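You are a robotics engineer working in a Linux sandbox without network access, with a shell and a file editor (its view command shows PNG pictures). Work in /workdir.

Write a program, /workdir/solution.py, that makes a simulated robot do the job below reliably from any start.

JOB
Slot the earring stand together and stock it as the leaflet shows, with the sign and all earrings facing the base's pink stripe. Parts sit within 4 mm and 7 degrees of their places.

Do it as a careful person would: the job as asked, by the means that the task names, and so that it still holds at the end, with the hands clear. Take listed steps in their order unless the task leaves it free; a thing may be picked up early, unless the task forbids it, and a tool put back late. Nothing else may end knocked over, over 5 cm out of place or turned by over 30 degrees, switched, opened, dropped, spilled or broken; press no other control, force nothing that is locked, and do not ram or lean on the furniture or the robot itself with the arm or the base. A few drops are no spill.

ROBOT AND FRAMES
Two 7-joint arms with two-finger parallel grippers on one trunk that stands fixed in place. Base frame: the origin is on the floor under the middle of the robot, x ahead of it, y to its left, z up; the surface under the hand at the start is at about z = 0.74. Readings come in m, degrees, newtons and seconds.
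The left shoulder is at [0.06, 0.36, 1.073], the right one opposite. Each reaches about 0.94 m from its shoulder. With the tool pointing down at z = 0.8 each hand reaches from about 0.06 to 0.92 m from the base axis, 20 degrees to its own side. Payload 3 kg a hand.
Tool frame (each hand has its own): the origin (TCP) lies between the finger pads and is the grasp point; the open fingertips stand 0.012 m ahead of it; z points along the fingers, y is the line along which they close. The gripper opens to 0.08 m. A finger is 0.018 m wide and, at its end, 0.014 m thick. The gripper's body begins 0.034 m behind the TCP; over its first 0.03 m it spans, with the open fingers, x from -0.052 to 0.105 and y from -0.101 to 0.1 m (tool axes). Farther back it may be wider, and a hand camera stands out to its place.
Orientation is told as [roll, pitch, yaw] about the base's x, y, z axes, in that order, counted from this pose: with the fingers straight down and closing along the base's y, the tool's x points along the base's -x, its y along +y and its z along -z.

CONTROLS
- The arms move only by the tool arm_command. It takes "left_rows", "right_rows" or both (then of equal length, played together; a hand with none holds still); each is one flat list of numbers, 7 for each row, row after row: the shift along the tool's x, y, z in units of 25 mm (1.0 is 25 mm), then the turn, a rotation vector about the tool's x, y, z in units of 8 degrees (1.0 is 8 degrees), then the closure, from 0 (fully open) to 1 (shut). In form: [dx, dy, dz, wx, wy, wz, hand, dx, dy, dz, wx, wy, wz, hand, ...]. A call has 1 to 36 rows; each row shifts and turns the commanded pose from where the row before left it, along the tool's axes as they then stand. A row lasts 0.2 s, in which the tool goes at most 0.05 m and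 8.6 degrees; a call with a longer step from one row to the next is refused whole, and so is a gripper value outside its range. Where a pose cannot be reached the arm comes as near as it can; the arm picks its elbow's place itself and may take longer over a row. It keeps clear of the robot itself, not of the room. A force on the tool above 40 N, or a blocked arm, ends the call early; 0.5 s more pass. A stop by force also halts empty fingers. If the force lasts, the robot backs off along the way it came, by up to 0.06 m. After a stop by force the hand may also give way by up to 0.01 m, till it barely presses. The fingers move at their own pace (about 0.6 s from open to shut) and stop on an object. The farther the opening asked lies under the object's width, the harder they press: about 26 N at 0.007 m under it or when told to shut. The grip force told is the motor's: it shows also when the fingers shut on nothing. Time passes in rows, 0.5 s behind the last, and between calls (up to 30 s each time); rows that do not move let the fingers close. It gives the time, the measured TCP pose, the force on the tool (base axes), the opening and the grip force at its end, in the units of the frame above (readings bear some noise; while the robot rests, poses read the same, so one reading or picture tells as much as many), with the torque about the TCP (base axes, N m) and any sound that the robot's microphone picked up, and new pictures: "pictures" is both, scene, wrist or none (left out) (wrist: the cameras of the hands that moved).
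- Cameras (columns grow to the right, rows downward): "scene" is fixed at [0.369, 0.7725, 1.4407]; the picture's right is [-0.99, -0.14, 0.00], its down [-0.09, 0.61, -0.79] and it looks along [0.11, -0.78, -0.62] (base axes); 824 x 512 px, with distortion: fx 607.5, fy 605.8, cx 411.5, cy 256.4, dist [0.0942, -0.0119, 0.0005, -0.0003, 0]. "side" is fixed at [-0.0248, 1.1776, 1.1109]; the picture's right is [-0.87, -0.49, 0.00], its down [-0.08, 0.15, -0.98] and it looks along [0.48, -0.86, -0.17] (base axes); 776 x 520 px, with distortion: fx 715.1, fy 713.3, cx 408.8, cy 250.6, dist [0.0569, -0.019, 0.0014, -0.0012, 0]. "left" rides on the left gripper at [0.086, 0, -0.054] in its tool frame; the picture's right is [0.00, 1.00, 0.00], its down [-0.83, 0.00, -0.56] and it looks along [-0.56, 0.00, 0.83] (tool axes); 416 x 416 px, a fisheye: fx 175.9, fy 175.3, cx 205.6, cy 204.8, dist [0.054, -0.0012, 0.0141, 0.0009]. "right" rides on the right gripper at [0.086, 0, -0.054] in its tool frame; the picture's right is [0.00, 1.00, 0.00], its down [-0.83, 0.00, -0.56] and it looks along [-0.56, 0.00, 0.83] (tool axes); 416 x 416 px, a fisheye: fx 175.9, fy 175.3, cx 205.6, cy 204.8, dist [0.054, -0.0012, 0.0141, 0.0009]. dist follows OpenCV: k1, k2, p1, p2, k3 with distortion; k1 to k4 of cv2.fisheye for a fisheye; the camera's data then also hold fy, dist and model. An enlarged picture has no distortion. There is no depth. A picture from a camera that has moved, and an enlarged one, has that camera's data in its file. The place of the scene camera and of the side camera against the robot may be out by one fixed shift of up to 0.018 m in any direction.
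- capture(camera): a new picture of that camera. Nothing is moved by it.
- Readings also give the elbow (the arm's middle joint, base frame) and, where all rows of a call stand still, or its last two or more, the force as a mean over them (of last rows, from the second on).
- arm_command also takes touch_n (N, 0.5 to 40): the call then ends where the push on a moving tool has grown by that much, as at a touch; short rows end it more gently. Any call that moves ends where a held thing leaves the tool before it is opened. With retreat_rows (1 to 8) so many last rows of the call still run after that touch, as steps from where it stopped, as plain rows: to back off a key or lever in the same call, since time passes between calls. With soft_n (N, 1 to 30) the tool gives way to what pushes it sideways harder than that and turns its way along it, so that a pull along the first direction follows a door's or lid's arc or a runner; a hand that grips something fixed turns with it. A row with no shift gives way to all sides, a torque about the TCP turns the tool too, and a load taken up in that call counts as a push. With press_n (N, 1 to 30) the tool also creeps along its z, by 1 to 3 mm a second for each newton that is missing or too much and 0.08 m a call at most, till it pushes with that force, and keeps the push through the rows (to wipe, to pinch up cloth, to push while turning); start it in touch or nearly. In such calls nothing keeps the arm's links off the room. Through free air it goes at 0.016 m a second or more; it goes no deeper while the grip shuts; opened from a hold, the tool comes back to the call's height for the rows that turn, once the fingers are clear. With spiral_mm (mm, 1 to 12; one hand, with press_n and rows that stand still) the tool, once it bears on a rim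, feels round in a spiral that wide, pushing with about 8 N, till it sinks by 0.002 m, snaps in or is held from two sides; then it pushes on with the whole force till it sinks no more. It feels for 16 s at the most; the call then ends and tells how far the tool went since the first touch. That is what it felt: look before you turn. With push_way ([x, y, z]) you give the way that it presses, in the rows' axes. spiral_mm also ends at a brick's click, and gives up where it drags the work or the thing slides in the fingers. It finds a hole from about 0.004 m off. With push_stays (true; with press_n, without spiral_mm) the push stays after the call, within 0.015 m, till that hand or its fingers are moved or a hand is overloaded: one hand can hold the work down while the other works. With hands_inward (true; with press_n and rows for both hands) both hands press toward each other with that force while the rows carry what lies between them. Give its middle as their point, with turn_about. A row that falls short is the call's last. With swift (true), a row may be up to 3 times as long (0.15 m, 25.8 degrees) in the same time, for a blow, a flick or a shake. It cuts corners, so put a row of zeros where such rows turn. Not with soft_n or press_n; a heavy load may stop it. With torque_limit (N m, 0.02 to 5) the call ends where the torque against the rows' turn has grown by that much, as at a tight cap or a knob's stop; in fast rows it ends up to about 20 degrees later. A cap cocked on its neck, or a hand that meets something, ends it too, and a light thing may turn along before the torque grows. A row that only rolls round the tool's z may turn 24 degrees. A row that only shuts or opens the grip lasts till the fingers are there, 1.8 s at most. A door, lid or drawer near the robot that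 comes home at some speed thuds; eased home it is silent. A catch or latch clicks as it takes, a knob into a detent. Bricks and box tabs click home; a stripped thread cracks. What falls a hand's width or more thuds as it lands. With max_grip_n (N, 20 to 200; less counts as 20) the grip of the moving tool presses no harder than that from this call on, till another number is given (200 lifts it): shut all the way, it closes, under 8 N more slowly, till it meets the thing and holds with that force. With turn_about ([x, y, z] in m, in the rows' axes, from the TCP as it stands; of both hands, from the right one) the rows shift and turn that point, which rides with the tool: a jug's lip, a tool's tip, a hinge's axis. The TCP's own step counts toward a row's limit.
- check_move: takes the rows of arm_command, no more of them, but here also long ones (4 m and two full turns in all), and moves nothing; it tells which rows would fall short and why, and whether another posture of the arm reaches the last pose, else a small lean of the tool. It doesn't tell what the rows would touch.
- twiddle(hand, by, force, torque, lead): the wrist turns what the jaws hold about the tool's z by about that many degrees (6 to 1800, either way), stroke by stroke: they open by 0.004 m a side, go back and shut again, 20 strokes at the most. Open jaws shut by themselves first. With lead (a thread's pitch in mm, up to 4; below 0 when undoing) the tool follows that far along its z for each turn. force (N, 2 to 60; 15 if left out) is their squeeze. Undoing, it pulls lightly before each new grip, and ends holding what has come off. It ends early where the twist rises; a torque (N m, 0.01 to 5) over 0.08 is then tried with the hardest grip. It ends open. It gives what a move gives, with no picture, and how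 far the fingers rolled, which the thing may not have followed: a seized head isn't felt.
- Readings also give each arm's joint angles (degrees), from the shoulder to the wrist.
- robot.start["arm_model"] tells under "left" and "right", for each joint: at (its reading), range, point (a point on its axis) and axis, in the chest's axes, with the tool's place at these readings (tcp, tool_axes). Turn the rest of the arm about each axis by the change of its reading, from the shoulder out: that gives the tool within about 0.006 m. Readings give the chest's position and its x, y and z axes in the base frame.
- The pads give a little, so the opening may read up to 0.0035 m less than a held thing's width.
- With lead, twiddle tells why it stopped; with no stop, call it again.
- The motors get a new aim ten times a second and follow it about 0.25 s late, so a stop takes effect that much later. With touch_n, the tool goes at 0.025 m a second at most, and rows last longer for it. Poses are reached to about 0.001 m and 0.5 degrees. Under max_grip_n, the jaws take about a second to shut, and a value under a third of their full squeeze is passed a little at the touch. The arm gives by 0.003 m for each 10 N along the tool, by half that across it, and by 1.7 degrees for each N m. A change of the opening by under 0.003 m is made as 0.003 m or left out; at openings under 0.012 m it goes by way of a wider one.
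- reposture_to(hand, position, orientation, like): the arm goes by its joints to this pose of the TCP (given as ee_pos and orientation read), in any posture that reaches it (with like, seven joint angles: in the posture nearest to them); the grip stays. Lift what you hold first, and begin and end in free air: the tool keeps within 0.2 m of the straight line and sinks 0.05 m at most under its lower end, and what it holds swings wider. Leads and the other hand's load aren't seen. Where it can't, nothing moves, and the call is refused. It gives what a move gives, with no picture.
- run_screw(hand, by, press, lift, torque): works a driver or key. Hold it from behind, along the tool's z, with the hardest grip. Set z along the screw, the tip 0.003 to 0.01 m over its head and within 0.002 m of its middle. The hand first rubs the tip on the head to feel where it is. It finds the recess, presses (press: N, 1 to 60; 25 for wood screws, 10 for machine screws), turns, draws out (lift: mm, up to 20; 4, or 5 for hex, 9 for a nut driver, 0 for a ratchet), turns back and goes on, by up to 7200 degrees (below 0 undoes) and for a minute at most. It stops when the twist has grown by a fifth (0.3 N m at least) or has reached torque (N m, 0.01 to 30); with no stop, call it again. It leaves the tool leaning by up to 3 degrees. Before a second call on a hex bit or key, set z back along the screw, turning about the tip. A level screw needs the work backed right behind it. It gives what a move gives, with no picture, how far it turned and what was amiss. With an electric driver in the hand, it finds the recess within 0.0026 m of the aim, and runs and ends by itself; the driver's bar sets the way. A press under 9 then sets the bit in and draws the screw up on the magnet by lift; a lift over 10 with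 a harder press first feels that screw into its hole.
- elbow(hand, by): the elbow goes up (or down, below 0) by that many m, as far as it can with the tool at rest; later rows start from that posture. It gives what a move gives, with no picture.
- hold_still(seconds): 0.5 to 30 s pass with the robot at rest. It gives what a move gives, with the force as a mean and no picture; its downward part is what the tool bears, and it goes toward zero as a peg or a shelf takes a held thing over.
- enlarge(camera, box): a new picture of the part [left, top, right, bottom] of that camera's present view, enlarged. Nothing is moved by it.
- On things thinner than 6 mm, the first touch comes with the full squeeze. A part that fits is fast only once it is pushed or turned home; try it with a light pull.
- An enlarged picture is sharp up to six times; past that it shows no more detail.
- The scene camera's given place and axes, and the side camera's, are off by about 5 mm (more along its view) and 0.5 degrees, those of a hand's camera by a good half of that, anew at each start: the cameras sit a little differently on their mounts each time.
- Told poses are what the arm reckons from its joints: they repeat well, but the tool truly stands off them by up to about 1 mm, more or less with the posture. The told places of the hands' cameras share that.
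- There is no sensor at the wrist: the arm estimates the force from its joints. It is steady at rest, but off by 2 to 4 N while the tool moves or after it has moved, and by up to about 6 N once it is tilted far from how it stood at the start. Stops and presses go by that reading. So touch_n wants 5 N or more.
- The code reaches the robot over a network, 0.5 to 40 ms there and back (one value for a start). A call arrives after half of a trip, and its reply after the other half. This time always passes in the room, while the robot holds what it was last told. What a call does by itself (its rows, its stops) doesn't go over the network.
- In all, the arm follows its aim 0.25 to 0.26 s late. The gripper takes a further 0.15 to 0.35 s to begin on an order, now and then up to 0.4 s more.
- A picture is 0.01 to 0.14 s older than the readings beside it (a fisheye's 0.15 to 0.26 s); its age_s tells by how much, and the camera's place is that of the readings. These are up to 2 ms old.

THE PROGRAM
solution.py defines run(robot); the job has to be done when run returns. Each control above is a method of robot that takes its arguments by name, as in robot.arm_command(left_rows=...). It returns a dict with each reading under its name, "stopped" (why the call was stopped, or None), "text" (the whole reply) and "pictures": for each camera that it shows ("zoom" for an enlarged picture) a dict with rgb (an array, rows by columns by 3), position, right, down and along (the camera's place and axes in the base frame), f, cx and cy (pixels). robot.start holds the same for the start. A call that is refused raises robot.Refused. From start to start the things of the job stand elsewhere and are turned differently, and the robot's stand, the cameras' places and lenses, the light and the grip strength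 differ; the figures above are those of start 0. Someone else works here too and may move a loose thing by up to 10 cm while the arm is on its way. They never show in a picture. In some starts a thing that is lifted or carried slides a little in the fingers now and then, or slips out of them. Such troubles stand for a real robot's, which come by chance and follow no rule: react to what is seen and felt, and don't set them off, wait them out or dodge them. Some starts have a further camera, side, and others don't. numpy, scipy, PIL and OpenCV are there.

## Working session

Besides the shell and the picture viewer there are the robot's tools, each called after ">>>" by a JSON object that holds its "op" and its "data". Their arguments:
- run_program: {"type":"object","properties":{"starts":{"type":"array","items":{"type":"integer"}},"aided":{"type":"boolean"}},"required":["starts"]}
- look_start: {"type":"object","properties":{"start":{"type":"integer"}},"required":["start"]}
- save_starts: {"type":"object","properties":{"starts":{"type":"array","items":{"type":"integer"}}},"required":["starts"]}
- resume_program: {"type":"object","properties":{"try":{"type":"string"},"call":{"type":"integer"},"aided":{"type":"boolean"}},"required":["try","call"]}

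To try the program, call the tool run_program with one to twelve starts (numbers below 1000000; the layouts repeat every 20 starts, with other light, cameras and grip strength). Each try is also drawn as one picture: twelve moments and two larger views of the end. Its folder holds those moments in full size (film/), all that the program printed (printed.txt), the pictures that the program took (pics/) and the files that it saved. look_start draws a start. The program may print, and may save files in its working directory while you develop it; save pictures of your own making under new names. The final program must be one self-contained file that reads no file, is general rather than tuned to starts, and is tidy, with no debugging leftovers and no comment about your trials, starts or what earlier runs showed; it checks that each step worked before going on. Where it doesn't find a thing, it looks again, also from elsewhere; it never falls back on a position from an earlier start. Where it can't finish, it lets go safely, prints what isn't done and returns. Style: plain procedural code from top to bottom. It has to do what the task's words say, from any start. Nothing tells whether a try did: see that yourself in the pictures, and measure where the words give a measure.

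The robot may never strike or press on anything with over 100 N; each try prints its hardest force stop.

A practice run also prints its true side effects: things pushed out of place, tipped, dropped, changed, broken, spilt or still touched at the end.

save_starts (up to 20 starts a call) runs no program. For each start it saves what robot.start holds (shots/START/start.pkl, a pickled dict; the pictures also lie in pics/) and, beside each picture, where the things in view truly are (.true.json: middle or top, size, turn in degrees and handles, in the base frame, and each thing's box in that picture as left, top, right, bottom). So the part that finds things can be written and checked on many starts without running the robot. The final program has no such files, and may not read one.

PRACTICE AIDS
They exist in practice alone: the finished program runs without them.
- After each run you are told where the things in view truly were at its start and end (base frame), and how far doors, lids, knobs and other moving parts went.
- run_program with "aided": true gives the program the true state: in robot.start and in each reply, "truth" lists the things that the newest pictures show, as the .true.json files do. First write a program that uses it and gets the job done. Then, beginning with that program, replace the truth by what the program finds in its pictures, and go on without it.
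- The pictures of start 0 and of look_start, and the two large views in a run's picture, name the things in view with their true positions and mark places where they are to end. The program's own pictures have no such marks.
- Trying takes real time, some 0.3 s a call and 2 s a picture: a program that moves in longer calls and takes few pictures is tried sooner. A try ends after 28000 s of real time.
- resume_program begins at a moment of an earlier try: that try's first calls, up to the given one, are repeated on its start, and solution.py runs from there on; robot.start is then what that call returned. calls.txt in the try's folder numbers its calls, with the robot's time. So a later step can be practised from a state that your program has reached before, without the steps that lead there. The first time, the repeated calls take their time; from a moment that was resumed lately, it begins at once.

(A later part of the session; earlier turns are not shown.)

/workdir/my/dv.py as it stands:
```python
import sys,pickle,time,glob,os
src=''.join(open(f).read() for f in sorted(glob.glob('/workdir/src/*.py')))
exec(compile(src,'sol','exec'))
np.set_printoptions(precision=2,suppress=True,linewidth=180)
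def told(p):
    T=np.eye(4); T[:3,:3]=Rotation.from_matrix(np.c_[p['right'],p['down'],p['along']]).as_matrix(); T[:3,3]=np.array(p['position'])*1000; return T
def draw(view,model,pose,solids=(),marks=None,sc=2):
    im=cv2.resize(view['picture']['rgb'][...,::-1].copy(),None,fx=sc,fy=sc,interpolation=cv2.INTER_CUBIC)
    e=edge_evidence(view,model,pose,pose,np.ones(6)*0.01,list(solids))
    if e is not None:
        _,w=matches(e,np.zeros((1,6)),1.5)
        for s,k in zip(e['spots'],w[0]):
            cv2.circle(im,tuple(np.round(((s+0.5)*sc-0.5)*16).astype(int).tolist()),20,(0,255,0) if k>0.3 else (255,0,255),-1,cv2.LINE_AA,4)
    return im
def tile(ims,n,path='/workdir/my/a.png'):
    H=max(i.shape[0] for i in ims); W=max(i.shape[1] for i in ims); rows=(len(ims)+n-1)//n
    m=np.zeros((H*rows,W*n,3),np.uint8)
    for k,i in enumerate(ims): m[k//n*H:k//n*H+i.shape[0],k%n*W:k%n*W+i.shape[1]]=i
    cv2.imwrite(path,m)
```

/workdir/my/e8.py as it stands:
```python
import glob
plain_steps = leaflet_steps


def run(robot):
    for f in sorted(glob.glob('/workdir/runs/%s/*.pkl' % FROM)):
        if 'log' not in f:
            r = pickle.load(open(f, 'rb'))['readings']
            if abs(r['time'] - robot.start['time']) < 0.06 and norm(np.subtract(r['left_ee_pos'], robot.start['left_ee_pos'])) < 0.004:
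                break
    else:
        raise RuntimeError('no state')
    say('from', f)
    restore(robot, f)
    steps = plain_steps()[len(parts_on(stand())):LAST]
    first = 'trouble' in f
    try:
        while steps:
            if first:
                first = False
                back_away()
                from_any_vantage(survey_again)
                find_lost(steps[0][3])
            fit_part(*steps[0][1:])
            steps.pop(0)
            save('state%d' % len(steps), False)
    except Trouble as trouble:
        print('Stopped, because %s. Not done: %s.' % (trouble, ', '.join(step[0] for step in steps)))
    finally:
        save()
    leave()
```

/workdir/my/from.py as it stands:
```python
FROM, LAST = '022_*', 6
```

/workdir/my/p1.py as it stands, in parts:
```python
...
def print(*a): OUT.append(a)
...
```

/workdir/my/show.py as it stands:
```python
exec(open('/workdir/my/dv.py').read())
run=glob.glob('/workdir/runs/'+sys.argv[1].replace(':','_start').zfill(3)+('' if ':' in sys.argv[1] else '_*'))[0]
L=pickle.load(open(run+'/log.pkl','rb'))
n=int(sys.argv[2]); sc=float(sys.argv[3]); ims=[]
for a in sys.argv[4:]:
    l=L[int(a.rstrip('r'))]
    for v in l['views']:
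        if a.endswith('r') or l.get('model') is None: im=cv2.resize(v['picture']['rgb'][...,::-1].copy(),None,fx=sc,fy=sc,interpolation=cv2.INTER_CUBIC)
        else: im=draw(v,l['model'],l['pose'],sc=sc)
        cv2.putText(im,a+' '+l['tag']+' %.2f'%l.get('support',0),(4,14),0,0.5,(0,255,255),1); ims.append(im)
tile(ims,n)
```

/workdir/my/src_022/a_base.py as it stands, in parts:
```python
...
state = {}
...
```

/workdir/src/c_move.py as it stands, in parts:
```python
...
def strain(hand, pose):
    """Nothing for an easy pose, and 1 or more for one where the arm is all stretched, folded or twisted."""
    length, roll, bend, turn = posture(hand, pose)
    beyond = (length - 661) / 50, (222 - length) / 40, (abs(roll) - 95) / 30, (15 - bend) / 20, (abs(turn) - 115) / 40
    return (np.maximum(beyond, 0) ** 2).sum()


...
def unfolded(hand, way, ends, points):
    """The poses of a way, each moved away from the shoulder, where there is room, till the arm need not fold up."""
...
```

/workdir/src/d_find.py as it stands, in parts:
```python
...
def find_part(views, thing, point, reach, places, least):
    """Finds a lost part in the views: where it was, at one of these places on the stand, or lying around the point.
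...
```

```bash
cd /workdir; d=$(ls -d runs/028*); grep -E "PLAN|SHORT|TROUB" $d/debug.txt; head -26 $d/track.txt | cut -c1-200 | sed -n 5,26p
```

```text
PLAN left rail 2.01 [  1.66   0.     0.33  18.82   0.   179.01] 26 387.7 
PLAN left sign 0.51 [ 0.  0. 44.  0. -0.  0.] 4 431.5 
397.2 left [263.  232.  795.4  -1.1 -24.1  87.9] [0.1319, 0.3189, 1.3891] [34.3, 0.1, -4.4, 172.9, -90.1, 20.6, -152.1] [ 225.   94.   21. -103.]
399.2 left [339.3 230.  816.5  -0.8 -23.4  88.2] [0.1379, 0.328, 1.3891] [30.1, 0.3, -7.8, 166.4, -78.8, 19.4, -171.8] [ 264.   84.   19. -122.]
401.6 left [299.4 234.5 791.3  -6.4 -29.   87.9] [0.151, 0.309, 1.3829] [33.0, 3.9, -4.7, 168.3, -103.9, 23.6, -139.6] [251. 106.  24. -92.]
403.9 left [310.  242.1 765.4  -6.3 -28.4  87.9] [0.1851, 0.284, 1.3649] [36.9, 12.1, -10.2, 163.5, -113.8, 22.2, -130.2] [275. 116.  24. -84.]
405.0 left [310.  242.1 765.5  -6.3 -28.4  88. ] [0.1851, 0.284, 1.3649] [36.9, 12.1, -10.2, 163.5, -113.8, 22.2, -130.2] [274. 116.  24. -84.]
406.1 left [310.1 241.6 783.   -6.3 -28.4  88. ] [0.1649, 0.3011, 1.3761] [36.9, 7.2, -11.2, 165.9, -108.9, 21.9, -136.8] [263. 111.  23. -89.]
411.6 left [355.2 181.9 978.2 -13.9 -20.4 120.9] [-0.0049, 0.439, 1.3831] [43.7, -32.6, -8.3, 167.2, -35.5, 41.3, -175.1] [ 250.   31.   39. -133.]
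413.1 left [363.8 154.1 977.9 -17.5 -10.2 154.3] [0.0111, 0.4161, 1.3909] [42.1, -27.6, -5.7, 163.7, -24.3, 37.8, -149.1] [ 271.   21.   37. -106.]
414.6 left [ 391.2  110.1  978.3   14.1   -2.  -171.1] [0.0481, 0.3781, 1.3991] [41.6, -18.3, -3.8, 155.8, -11.4, 35.1, -124.8] [316.  10.  35. -81.]
415.9 left [ 412.3   75.3  978.6    6.5   -7.7 -145.1] [0.0751, 0.351, 1.399] [40.9, -11.5, -2.0, 149.1, -2.1, 35.0, -104.7] [353.   1.  35. -60.]
417.3 left [ 434.    40.4  978.1   -1.9  -10.2 -118.6] [0.1019, 0.3259, 1.3951] [40.5, -5.1, -0.7, 141.9, 7.2, 36.0, -84.7] [391.  -7.  36. -40.]
419.2 left [455.8   5.  898.7  -9.6  -9.2 -92.2] [0.166, 0.2702, 1.3681] [39.5, 10.6, 1.6, 135.8, 19.8, 27.4, -68.7] [422. -21.  28. -24.]
421.7 left [456.8   4.7 882.5  -9.6  -9.2 -91.7] [0.175, 0.262, 1.363] [39.3, 12.9, 2.1, 135.6, 20.8, 25.4, -69.1] [423. -22.  26. -25.]
423.0 left [455.7   4.5 881.8  -9.3  -8.2 -92.1] [0.1749, 0.2611, 1.3621] [39.6, 13.0, 1.8, 135.2, 19.4, 26.4, -68.2] [425. -20.  27. -24.]
424.4 left [455.5   4.5 882.3  -9.3  -8.7 -92.2] [0.1751, 0.262, 1.3631] [39.4, 12.9, 2.0, 135.6, 19.7, 25.7, -68.5] [423. -21.  26. -24.]
425.7 left [456.3   5.1 882.5  -9.3  -8.7 -92.2] [0.1751, 0.262, 1.3631] [39.3, 12.9, 2.1, 135.5, 19.7, 25.8, -68.6] [423. -21.  26. -25.]
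427.6 left [455.7   5.1 866.8  -9.2  -8.8 -92.1] [0.1833, 0.2561, 1.3571] [38.9, 15.0, 2.7, 135.5, 20.8, 23.6, -69.6] [423. -22.  24. -26.]
428.5 left [455.8   5.1 866.9  -9.2  -8.8 -92.1] [0.1833, 0.2561, 1.3571] [38.9, 15.0, 2.7, 135.5, 20.8, 23.6, -69.6] [423. -22.  24. -26.]
430.4 left [416.1   6.7 916.6  -9.2  -8.8 -92.1] [0.136, 0.2878, 1.3819] [40.5, 4.1, 3.6, 141.6, 18.0, 27.8, -63.8] [392. -19.  28. -19.]
437.3 left [476.4 296.2 831.   -0.1  -0.1 -84.7] [0.1849, 0.327, 1.3729] [23.6, 8.8, -13.6, 152.2, 6.6, 19.3, -80.8] [335.  -0.  19. -31.]
439.1 left [517.  298.7 818.7  -0.2  -0.  -84.7] [0.218, 0.3181, 1.356] [21.1, 15.5, -12.0, 144.3, 9.5, 20.8, -84.0] [377.  -0.  21. -32.]
441.0 left [517.1 299.7 787.7  -0.1  -0.1 -84.7] [0.242, 0.312, 1.3401] [19.0, 20.7, -9.4, 143.4, 12.2, 16.4, -86.2] [381.  -0.  16. -33.]
```

```bash
cd /workdir; sed -i 's/(abs(roll) - 95) \/ 30/(abs(roll) - 85) \/ 30/' src/c_move.py; my/build.sh my/dev.py
```

```text
1628 solution.py
```

>>> {"op": "run_program", "data": {"starts": [128,126,138,123,131,133], "aided": true}}

```text
start 128: the program ran to its end; ended at 579 s after 456 calls; force stops 0; side effects: none; picture: runs/029_start128/film.png
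truly, at the start (base frame, m): stand base middle [0.435, -0.08, 0.75], turned -96.0 degrees; stepped side middle [0.417, -0.437, 0.839], turned -85.0 degrees; stepped side middle [0.421, -0.486, 0.839], turned -85.0 degrees; teal display card middle [0.345, -0.28, 0.777], turned -85.0 degrees; purple display card middle [0.35, -0.335, 0.777], turned -85.0 degrees; yellow display card middle [0.354, -0.39, 0.777], turned -85.0 degrees; yellow display card middle [0.395, -0.276, 0.777], turned -85.0 degrees; teal display card middle [0.4, -0.331, 0.777], turned -85.0 degrees; purple display card middle [0.404, -0.385, 0.777], turned -85.0 degrees; purple display card middle [0.445, -0.272, 0.777], turned -85.0 degrees; yellow display card middle [0.449, -0.326, 0.777], turned -85.0 degrees; teal display card middle [0.454, -0.381, 0.777], turned -85.0 degrees; card rail middle [0.329, 0.214, 0.761], turned -96.0 degrees; card rail middle [0.384, 0.208, 0.761], turned -96.0 degrees; card rail middle [0.439, 0.202, 0.761], turned -96.0 degrees; header sign middle [0.493, 0.196, 0.77], turned -96.0 degrees
truly, at the end (base frame, m): stand base middle [0.435, -0.08, 0.75], turned -96.0 degrees; stepped side middle [0.454, 0.003, 0.841], turned -96.0 degrees; stepped side middle [0.435, -0.166, 0.841], turned -96.0 degrees; teal display card middle [0.428, -0.132, 0.849], turned -96.0 degrees; purple display card middle [0.47, -0.137, 0.884], turned -96.0 degrees; yellow display card middle [0.384, -0.127, 0.814], turned -96.0 degrees; yellow display card middle [0.394, -0.024, 0.814], turned -96.0 degrees; teal display card middle [0.438, -0.028, 0.849], turned -96.0 degrees; purple display card middle [0.482, -0.033, 0.884], turned -96.0 degrees; purple display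 card middle [0.476, -0.085, 0.884], turned -96.0 degrees; yellow display card middle [0.388, -0.075, 0.814], turned -96.0 degrees; teal display card middle [0.432, -0.08, 0.849], turned -96.0 degrees; card rail middle [0.433, -0.08, 0.822], turned -96.0 degrees; card rail middle [0.39, -0.076, 0.787], turned -96.0 degrees; card rail middle [0.475, -0.085, 0.857], turned -96.0 degrees; header sign middle [0.507, -0.088, 0.931], turned -96.0 degrees

start 126: the program ran to its end; ended at 571 s after 465 calls; force stops 0; side effects: none; picture: runs/029_start126/film.png
truly, at the start (base frame, m): stand base middle [0.442, -0.106, 0.75], turned -91.0 degrees; stepped side middle [0.418, -0.485, 0.839], turned -93.0 degrees; stepped side middle [0.416, -0.535, 0.839], turned -93.0 degrees; teal display card middle [0.369, -0.32, 0.777], turned -93.0 degrees; purple display card middle [0.366, -0.375, 0.777], turned -93.0 degrees; yellow display card middle [0.363, -0.43, 0.777], turned -93.0 degrees; yellow display card middle [0.419, -0.323, 0.777], turned -93.0 degrees; teal display card middle [0.416, -0.378, 0.777], turned -93.0 degrees; purple display card middle [0.413, -0.433, 0.777], turned -93.0 degrees; purple display card middle [0.469, -0.325, 0.777], turned -93.0 degrees; yellow display card middle [0.466, -0.38, 0.777], turned -93.0 degrees; teal display card middle [0.463, -0.435, 0.777], turned -93.0 degrees; card rail middle [0.35, 0.145, 0.761], turned -81.0 degrees; card rail middle [0.404, 0.154, 0.761], turned -81.0 degrees; card rail middle [0.459, 0.163, 0.761], turned -81.0 degrees; header sign middle [0.513, 0.171, 0.77], turned -81.0 degrees
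truly, at the end (base frame, m): stand base middle [0.442, -0.106, 0.75], turned -91.0 degrees; stepped side middle [0.453, -0.021, 0.841], turned -91.0 degrees; stepped side middle [0.449, -0.192, 0.841], turned -91.0 degrees; teal display card middle [0.437, -0.159, 0.849], turned -91.0 degrees; purple display card middle [0.481, -0.159, 0.884], turned -91.0 degrees; yellow display card middle [0.395, -0.158, 0.814], turned -91.0 degrees; yellow display card middle [0.395, -0.054, 0.814], turned -91.0 degrees; teal display card middle [0.44, -0.055, 0.849], turned -91.0 degrees; purple display card middle [0.484, -0.055, 0.884], turned -91.0 degrees; purple display card middle [0.484, -0.107, 0.884], turned -91.0 degrees; yellow display card middle [0.394, -0.106, 0.814], turned -91.0 degrees; teal display card middle [0.438, -0.106, 0.849], turned -91.0 degrees; card rail middle [0.482, -0.107, 0.857], turned -91.0 degrees; card rail middle [0.44, -0.107, 0.822], turned -91.0 degrees; card rail middle [0.396, -0.106, 0.787], turned -91.0 degrees; header sign middle [0.513, -0.108, 0.931], turned -91.0 degrees

start 138: the program ran to its end; ended at 640 s after 501 calls; force stops 0; side effects: none; picture: runs/029_start138/film.png
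truly, at the start (base frame, m): stand base middle [0.367, -0.098, 0.75], turned -88.0 degrees; stepped side middle [0.45, -0.438, 0.839], turned -78.0 degrees; stepped side middle [0.46, -0.487, 0.839], turned -78.0 degrees; teal display card middle [0.361, -0.291, 0.777], turned -78.0 degrees; purple display card middle [0.372, -0.345, 0.777], turned -78.0 degrees; yellow display card middle [0.383, -0.398, 0.777], turned -78.0 degrees; yellow display card middle [0.41, -0.281, 0.777], turned -78.0 degrees; teal display card middle [0.421, -0.335, 0.777], turned -78.0 degrees; purple display card middle [0.432, -0.388, 0.777], turned -78.0 degrees; purple display card middle [0.459, -0.271, 0.777], turned -78.0 degrees; yellow display card middle [0.47, -0.325, 0.777], turned -78.0 degrees; teal display card middle [0.48, -0.378, 0.777], turned -78.0 degrees; card rail middle [0.354, 0.202, 0.761], turned -97.0 degrees; card rail middle [0.408, 0.196, 0.761], turned -97.0 degrees; card rail middle [0.463, 0.19, 0.761], turned -97.0 degrees; header sign middle [0.517, 0.184, 0.77], turned -97.0 degrees
truly, at the end (base frame, m): stand base middle [0.367, -0.098, 0.75], turned -88.0 degrees; stepped side middle [0.373, -0.013, 0.841], turned -88.0 degrees; stepped side middle [0.379, -0.183, 0.841], turned -88.0 degrees; teal display card middle [0.367, -0.15, 0.849], turned -88.0 degrees; purple display card middle [0.409, -0.148, 0.884], turned -88.0 degrees; yellow display card middle [0.323, -0.151, 0.814], turned -88.0 degrees; yellow display card middle [0.318, -0.047, 0.814], turned -88.0 degrees; teal display card middle [0.362, -0.046, 0.849], turned -88.0 degrees; purple display card middle [0.406, -0.044, 0.884], turned -88.0 degrees; purple display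 card middle [0.407, -0.096, 0.884], turned -88.0 degrees; yellow display card middle [0.32, -0.099, 0.814], turned -88.0 degrees; teal display card middle [0.363, -0.098, 0.849], turned -88.0 degrees; card rail middle [0.407, -0.096, 0.857], turned -88.0 degrees; card rail middle [0.321, -0.099, 0.787], turned -88.0 degrees; card rail middle [0.365, -0.098, 0.822], turned -88.0 degrees; header sign middle [0.439, -0.095, 0.931], turned -88.0 degrees
TROUBLE the rail was missed

start 123: the program ran to its end; ended at 641 s after 498 calls; force stops 0; side effects: none; picture: runs/029_start123/film.png
truly, at the start (base frame, m): stand base middle [0.391, -0.006, 0.75], turned 178.0 degrees; stepped side middle [0.441, -0.393, 0.839], turned -82.0 degrees; stepped side middle [0.448, -0.443, 0.839], turned -82.0 degrees; teal display card middle [0.361, -0.241, 0.777], turned -82.0 degrees; purple display card middle [0.369, -0.295, 0.777], turned -82.0 degrees; yellow display card middle [0.376, -0.35, 0.777], turned -82.0 degrees; yellow display card middle [0.411, -0.234, 0.777], turned -82.0 degrees; teal display card middle [0.418, -0.288, 0.777], turned -82.0 degrees; purple display card middle [0.426, -0.343, 0.777], turned -82.0 degrees; purple display card middle [0.46, -0.227, 0.777], turned -82.0 degrees; yellow display card middle [0.468, -0.281, 0.777], turned -82.0 degrees; teal display card middle [0.475, -0.336, 0.777], turned -82.0 degrees; card rail middle [0.318, 0.225, 0.761], turned -85.0 degrees; card rail middle [0.373, 0.23, 0.761], turned -85.0 degrees; card rail middle [0.427, 0.236, 0.761], turned -85.0 degrees; header sign middle [0.482, 0.241, 0.77], turned -85.0 degrees
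truly, at the end (base frame, m): stand base middle [0.391, -0.006, 0.75], turned 178.0 degrees; stepped side middle [0.475, -0.018, 0.841], turned 178.0 degrees; stepped side middle [0.305, -0.012, 0.841], turned 178.0 degrees; teal display card middle [0.338, -0.003, 0.849], turned 178.0 degrees; purple display card middle [0.337, -0.045, 0.884], turned 178.0 degrees; yellow display card middle [0.34, 0.041, 0.814], turned 178.0 degrees; yellow display card middle [0.444, 0.039, 0.814], turned 178.0 degrees; teal display card middle [0.442, -0.005, 0.849], turned 178.0 degrees; purple display card middle [0.441, -0.049, 0.884], turned 178.0 degrees; purple display card middle [0.389, -0.047, 0.884], turned 178.0 degrees; yellow display card middle [0.392, 0.041, 0.814], turned 178.0 degrees; teal display card middle [0.39, -0.003, 0.849], turned 178.0 degrees; card rail middle [0.392, 0.039, 0.787], turned -2.0 degrees; card rail middle [0.39, -0.004, 0.822], turned 178.0 degrees; card rail middle [0.39, -0.046, 0.857], turned 178.0 degrees; header sign middle [0.388, -0.078, 0.931], turned 178.0 degrees

start 131: the program ran to its end; ended at 759 s after 614 calls; force stops 0; side effects: none; picture: runs/029_start131/film.png
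truly, at the start (base frame, m): stand base middle [0.486, 0.058, 0.75], turned 96.0 degrees; stepped side middle [0.521, -0.286, 0.839], turned -94.0 degrees; stepped side middle [0.517, -0.336, 0.839], turned -94.0 degrees; teal display card middle [0.474, -0.12, 0.777], turned -94.0 degrees; purple display card middle [0.47, -0.175, 0.777], turned -94.0 degrees; yellow display card middle [0.467, -0.23, 0.777], turned -94.0 degrees; yellow display card middle [0.524, -0.124, 0.777], turned -94.0 degrees; teal display card middle [0.52, -0.179, 0.777], turned -94.0 degrees; purple display card middle [0.516, -0.234, 0.777], turned -94.0 degrees; purple display card middle [0.574, -0.127, 0.777], turned -94.0 degrees; yellow display card middle [0.57, -0.182, 0.777], turned -94.0 degrees; teal display card middle [0.566, -0.237, 0.777], turned -94.0 degrees; card rail middle [0.36, 0.376, 0.759], turned 68.0 degrees; card rail middle [0.458, 0.331, 0.761], turned -87.0 degrees; card rail middle [0.501, 0.369, 0.761], turned 89.0 degrees; header sign middle [0.568, 0.336, 0.77], turned -87.0 degrees
truly, at the end (base frame, m): stand base middle [0.486, 0.058, 0.75], turned 96.0 degrees; stepped side middle [0.468, 0.141, 0.841], turned 96.0 degrees; stepped side middle [0.485, -0.028, 0.841], turned 96.0 degrees; teal display card middle [0.482, 0.11, 0.849], turned 96.0 degrees; purple display card middle [0.45, 0.001, 0.884], turned 96.0 degrees; yellow display card middle [0.533, 0.062, 0.814], turned 96.0 degrees; yellow display card middle [0.526, 0.114, 0.814], turned 96.0 degrees; teal display card middle [0.495, 0.007, 0.849], turned 96.0 degrees; purple display card middle [0.444, 0.053, 0.884], turned 96.0 degrees; purple display card middle [0.439,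 0.104, 0.884], turned 96.0 degrees; yellow display card middle [0.535, 0.01, 0.814], turned 96.0 degrees; teal display card middle [0.489, 0.058, 0.849], turned 96.0 degrees; card rail middle [0.531, 0.062, 0.787], turned -84.0 degrees; card rail middle [0.488, 0.058, 0.822], turned -84.0 degrees; card rail middle [0.446, 0.053, 0.857], turned 96.0 degrees; header sign middle [0.414, 0.05, 0.931], turned 96.0 degrees
TROUBLE the fingers did not get round the rail

start 133: the program ran to its end; ended at 1150 s after 1026 calls; force stops 0; side effects: none; picture: runs/029_start133/film.png
truly, at the start (base frame, m): stand base middle [0.514, -0.08, 0.75], turned -4.0 degrees; stepped side middle [0.589, -0.437, 0.839], turned -90.0 degrees; stepped side middle [0.589, -0.487, 0.839], turned -90.0 degrees; teal display card middle [0.531, -0.275, 0.777], turned -90.0 degrees; purple display card middle [0.531, -0.33, 0.777], turned -90.0 degrees; yellow display card middle [0.531, -0.385, 0.777], turned -90.0 degrees; yellow display card middle [0.581, -0.275, 0.777], turned -90.0 degrees; teal display card middle [0.581, -0.33, 0.777], turned -90.0 degrees; purple display card middle [0.581, -0.385, 0.777], turned -90.0 degrees; purple display card middle [0.631, -0.275, 0.777], turned -90.0 degrees; yellow display card middle [0.631, -0.33, 0.777], turned -90.0 degrees; teal display card middle [0.631, -0.385, 0.777], turned -90.0 degrees; card rail middle [0.471, 0.154, 0.759], turned 111.0 degrees; card rail middle [0.553, 0.216, 0.761], turned -79.0 degrees; card rail middle [0.627, 0.208, 0.761], turned -74.0 degrees; header sign middle [0.662, 0.236, 0.77], turned -79.0 degrees
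truly, at the end (base frame, m): stand base middle [0.514, -0.079, 0.75], turned -4.0 degrees; stepped side middle [0.43, -0.065, 0.841], turned -4.0 degrees; stepped side middle [0.6, -0.076, 0.841], turned -4.0 degrees; teal display card middle [0.515, -0.083, 0.849], turned -4.0 degrees; purple display card middle [0.517, -0.038, 0.884], turned -4.0 degrees; yellow display card middle [0.513, -0.125, 0.814], turned -4.0 degrees; yellow display card middle [0.564, 0.174, 0.755], turned -4.0 degrees; teal display card middle [0.468, -0.114, 0.796], turned -4.0 degrees; purple display card middle [0.465, -0.038, 0.884], turned -4.0 degrees; purple display card middle [0.568, -0.041, 0.884], turned -4.0 degrees; yellow display card middle [0.631, -0.33, 0.777], turned -90.0 degrees; teal display card middle [0.566, -0.086, 0.849], turned -4.0 degrees; card rail middle [0.515, -0.082, 0.822], turned -4.0 degrees; card rail middle [0.512, -0.125, 0.787], turned -4.0 degrees; card rail middle [0.517, -0.039, 0.857], turned 176.0 degrees; header sign middle [0.519, -0.008, 0.931], turned -4.0 degrees
TROUBLE the arm was stopped
TROUBLE the card does not go in
TROUBLE the card does not go in
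TROUBLE the card does not go in
TROUBLE the card does not go in
TROUBLE the card does not go in
TROUBLE the card does not go in
TROUBLE the card does not go in
TROUBLE the card does not go in
Stopped, because the card does not go in. Not done: a yellow card, a yellow card.
```

```bash
cd /workdir; python3 my/st.py 029 | cut -c1-700; echo; grep -n -m1 "TROUBLE" runs/029_start133/debug.txt; n=$(grep -n -m1 "TROUBLE" runs/029_start133/debug.txt | cut -d: -f1); sed -n "$((n-38)),$((n+24))p" runs/029_start133/debug.txt | grep -v "settle [4-6]" | cut -c1-230
```

```text
start123 -0.424 UNSETTLED | UNSETTLED 
     low: recognise 0.56#1 refine 0.59#12
start126 0 MISS card | MISS card 
     low: recognise 0.53#3
start128 -0.5352 MISS side | UNSETTLED | UNSETTLED | MISS card 
     low: 
start131 0 TROUBLE the fingers did not get round the rail (4) | HANDOVER rail 
     low: recognise 0.52#2 refine 0.57#37 stand 0.51#85
start133 0 UNSETTLED | HANDOVER rail | MISS card | card#77 0.64/0.75 x-2.0 z1.3 t-0.6 | TROUBLE the arm was stopped (11) | MISS card | MISS card | MISS card | MISS card | MISS card | MISS card | TROUBLE the card does not go in (14) | MISS card | MISS card | MISS card | MISS card | MISS card | MISS card | TROUBLE the card does not go in (15) | MISS card | MISS card | MISS card | MISS card | MISS card | MISS card | TROUBLE the card does not go in (16) | MISS card | MISS card | MISS card | MISS card | MISS card | MISS card | TROUBLE the card does not go in (17) | MISS card | MISS card | MISS card | MISS card | MISS card | MISS card | TROUBLE the card does not go in (18) | MISS card | MISS card 
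     low: recognise 0.52#1 stand 0.52#88
start138 -0.5362 UNSETTLED | TROUBLE the rail was missed (4) | card#69 0.79/0.75 x-0.1 z2.0 t-0.3 | card#99 0.74/0.94 x0.5 z6.0 t0.3 
     low: recognise 0.57#38 refine 0.55#37 stand 0.54#72

162:TROUBLE the arm was stopped
SAVE state7 427.1
PLAN right card 0.59 [  0.   0.  55.   0.  -0. 180.] 1.5 427.1 
  61 take 0.88 [-0.29 -2.22 -0.21 -2.04 -0.13  0.03]
gap 1.6 [ 0.26  0.09  0.72  0.1   0.1  -0.09] [-0.5, 1.5, 0.0]
  62 own 0.60 0.78 [-0.45  0.15  0.17  0.04  0.09  0.05]
  63 stand 0.71 [-0.42 -0.15 -0.2  -0.05  0.02 -0.13]
  64 rail 0.89 [-0.02 -0.11 -0.05 -0.   -0.   -0.02]
lean 14.0 settled [-0.09  0.2  -0.05 -0.14  0.   -0.1 ] [0.5, 2.1, -0.9]
down False 2.9 [-0.4   0.35 -0.23 -0.14  0.1  -0.13] [0.5, -0.4, 0.2] 448.6
  65 stand 0.61 [ 0.26 -0.18 -0.86 -0.02  0.04  0.01]
  66 after 0.83 [-0.82 -0.03 -0.07 -1.33 -0.31 -0.26]
SAVE state6 454.8
PLAN right card 0.51 [  0.   0.  55.   0.  -0. 180.] 1.5 454.8 
  67 take 0.86 [-0.07 -2.31 -0.2  -2.07 -0.12 -0.02]
gap 1.6 [ 0.31  0.1   0.93 -0.1   0.   -0.14] [-0.7, 0.3, -1.1]
  68 own 0.69 0.79 [-0.57  0.16  0.14  0.05  0.12 -0.01]
  69 stand 0.81 [-0.3   0.22 -0.09  0.11 -0.05 -0.11]
  70 rail 0.9 [ 0.24  0.03  0.01  0.   -0.   -0.02]
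lean 17.0 settled [-0.06  0.18 -0.06 -0.12 -0.15 -0.14] [0.3, 0.5, -0.8]
down False 2.6 [ 0.06 -0.18 -0.23 -0.12 -0.15 -0.14] [-0.2, 1.7, 1.6] 475.6
  71 stand 0.72 [0.15 0.31 0.05 0.02 0.02 0.04]
  72 after 0.82 [-0.14 -0.12  0.16  3.76 -0.55 -0.31]
SAVE state5 482.2
PLAN right card 0.51 [  0.   0.  55.   0.  -0. 180.] 1.5 482.2 
  73 take 0.89 [-0.11 -2.01 -0.14 -2.05 -0.09  0.03]
gap 1.6 [ 0.25 -0.25  0.28  0.2   0.1  -0.19] [-1.0, 0.9, 0.1]
  74 own 0.68 0.91 [-0.09  0.23  0.    0.06  0.02  0.12]
  75 stand 0.78 [-0.1   0.22 -0.23 -0.02 -0.02 -0.08]
  76 rail 0.83 [ 0.2   0.   -0.02 -0.01 -0.   -0.03]
lean 18.0 settled [-0.09  0.16 -0.05  0.19  0.01  0.22] [1.1, 1.4, 0.2]
down False 2.5 [ 0.76  0.53  1.89  0.19 -0.02  0.12] [-0.4, -0.5, 4.1] 507.5
MISS
  77 own 0.64 0.75 [-1.97 -0.14  1.26 -0.07 -0.61  0.04]
  78 stand 0.8 [-0.06 -0.1   0.24 -0.02 -0.01  0.03]
  79 rail 0.82 [ 0.14 -0.11 -0.01 -0.   -0.   -0.07]
lean 17.0 settled [ 0.04  0.01 -0.    0.04 -0.07  0.3 ] [-0.2, 0.1, 0.9]
down False 2.6 [ 0.4   0.33  1.02  0.04 -0.23  0.45] [-1.4, 0.8, 5.4] 514.8
STOP right stopped in row 3 (right hand): the held thing left the tool; the commanded pose is now the [463.26 -84.49 899.88  -2.14 -30.23 173.45] 519.0 5.1000000000000005
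TROUBLE the arm was stopped
SAVE trouble80 519.0
  80 recognise 0.65 [514.28 -78.99 759.74  -3.8 ]
  81 refine 0.67 [ 0.01 -0.02 -0.2  -0.    0.05 -0.02]
  82 recognise 0.62 [ 582.98 -330.3   755.67  -89.8 ]
  83 refine 0.66 [-0.68 -0.46  0.74 -0.07  0.01 -0.21]
SAVE state4 534.0
PLAN right card 0.57 [  0.   0.  55.   0.  -0. 180.] 1.5 534.0 
  84 take 0.85 [-0.47 -2.74 -0.2  -2.04 -0.1  -0.15]
gap 1.6 [ 0.02 -0.03  0.    0.1  -0.1   0.25] [0.3, 0.1, 0.7]
  85 own 0.65 0.86 [-0.29  0.17 -0.22  0.04  0.07  0.02]
  86 stand 0.68 [-0.37 -0.31  0.12 -0.13 -0.05  0.12]
  87 rail 0.87 [ 0.07 -0.37  0.02 -0.    0.   -0.04]
lean 18.0 settled [ 0.11 -0.13  0.04 -0.04 -0.1   0.01] [0.7, 1.4, 0.3]
down False 2.5 [ 0.32 -0.24 -0.02 -0.04 -0.1   0.01] [-1.2, 0.8, 0.4] 561.3
  88 stand 0.52 [ 0.61 -0.05  0.1   0.06  0.03  0.11]
  89 after 0.86 [ 0.36 -0.08 -0.04  3.86 -0.53 -0.34]
SAVE state3 568.2
PLAN right card 0.49 [  0.   0.  55.   0.  -0. 180.] 1.5 568.2 
  90 take 0.8 [-0.65 -2.51 -0.36 -2.09 -0.13 -0.11]
gap 1.6 [ 0.47  0.41  0.06  0.1   0.3  -0.02] [0.0, -0.1, 0.3]
  91 own 0.81 0.96 [ 0.06  0.16 -0.1   0.02  0.14  0.07]
  92 stand 0.78 [-0.42  0.41 -0.06  0.05  0.06 -0.05]
```

```bash
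cd /workdir; python3 my/show.py 029:133 3 1.2 74 77 76 74r 77r 79; python3 - <<'E'
import glob,re,numpy as np
R=[]
for d in sorted(glob.glob('runs/0[12]*/debug.txt')):
    L=open(d).read().split('\n')
    for i,l in enumerate(L):
        m=re.match(r'down (\w+) ([\d.]+) \[(.*?)\] \[(.*?)\]',l)
        if m and L[i-1].startswith('lean'):
            off=[float(x) for x in m.group(3).split()]; F=[float(x) for x in m.group(4).split(',')]
            F0=[float(x) for x in re.findall(r'\[(.*?)\]',L[i-1])[1].split(',')]
            R.append((d[5:-10],float(L[i-1].split()[1]),m.group(1),float(m.group(2)),off,F[2],F[2]-F0[2],L[i+1].startswith('MISS')))
R=[r for r in R if r[0]>='019']
print(len(R))
ok=[r for r in R if r[4][2]<0.45 and not r[7]]
print('clean',len(ok),'offz',np.percentile([r[4][2] for r in ok],[1,10,50,90,99]).round(2),'Fz',np.percentile([r[5] for r in ok],[1,10,50,90,99]).round(1))
n=0
for r in R:
    if r not in ok:
        if r[0]=='029_start133':
            n+=1
            if n>5: continue
        print(r[0],'lean',r[1],r[2],'d',r[3],np.round(r[4][:3],2),'Fz',r[5],round(r[6],1),'MISS' if r[7] else '')
E
```

```text
72
clean 66 offz [-1.1  -0.76 -0.28  0.04  0.28] Fz [-1.8 -0.4  0.6  1.9  2.8]
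029_start126 lean 13.0 False d 3.1 [-0.43  0.45  2.1 ] Fz 5.5 4.3 MISS
029_start126 lean 13.0 False d 3.1 [0.1  0.08 0.94] Fz 2.6 0.8 
029_start126 lean 18.0 False d 2.5 [-0.78  0.65  1.58] Fz 6.3 4.2 MISS
029_start133 lean 18.0 False d 2.5 [0.76 0.53 1.89] Fz 4.1 3.9 MISS
029_start133 lean 17.0 False d 2.6 [0.4  0.33 1.02] Fz 5.4 4.5 
029_start138 lean 13.0 False d 3.1 [-0.56  0.6   1.42] Fz 5.4 4.3 
```

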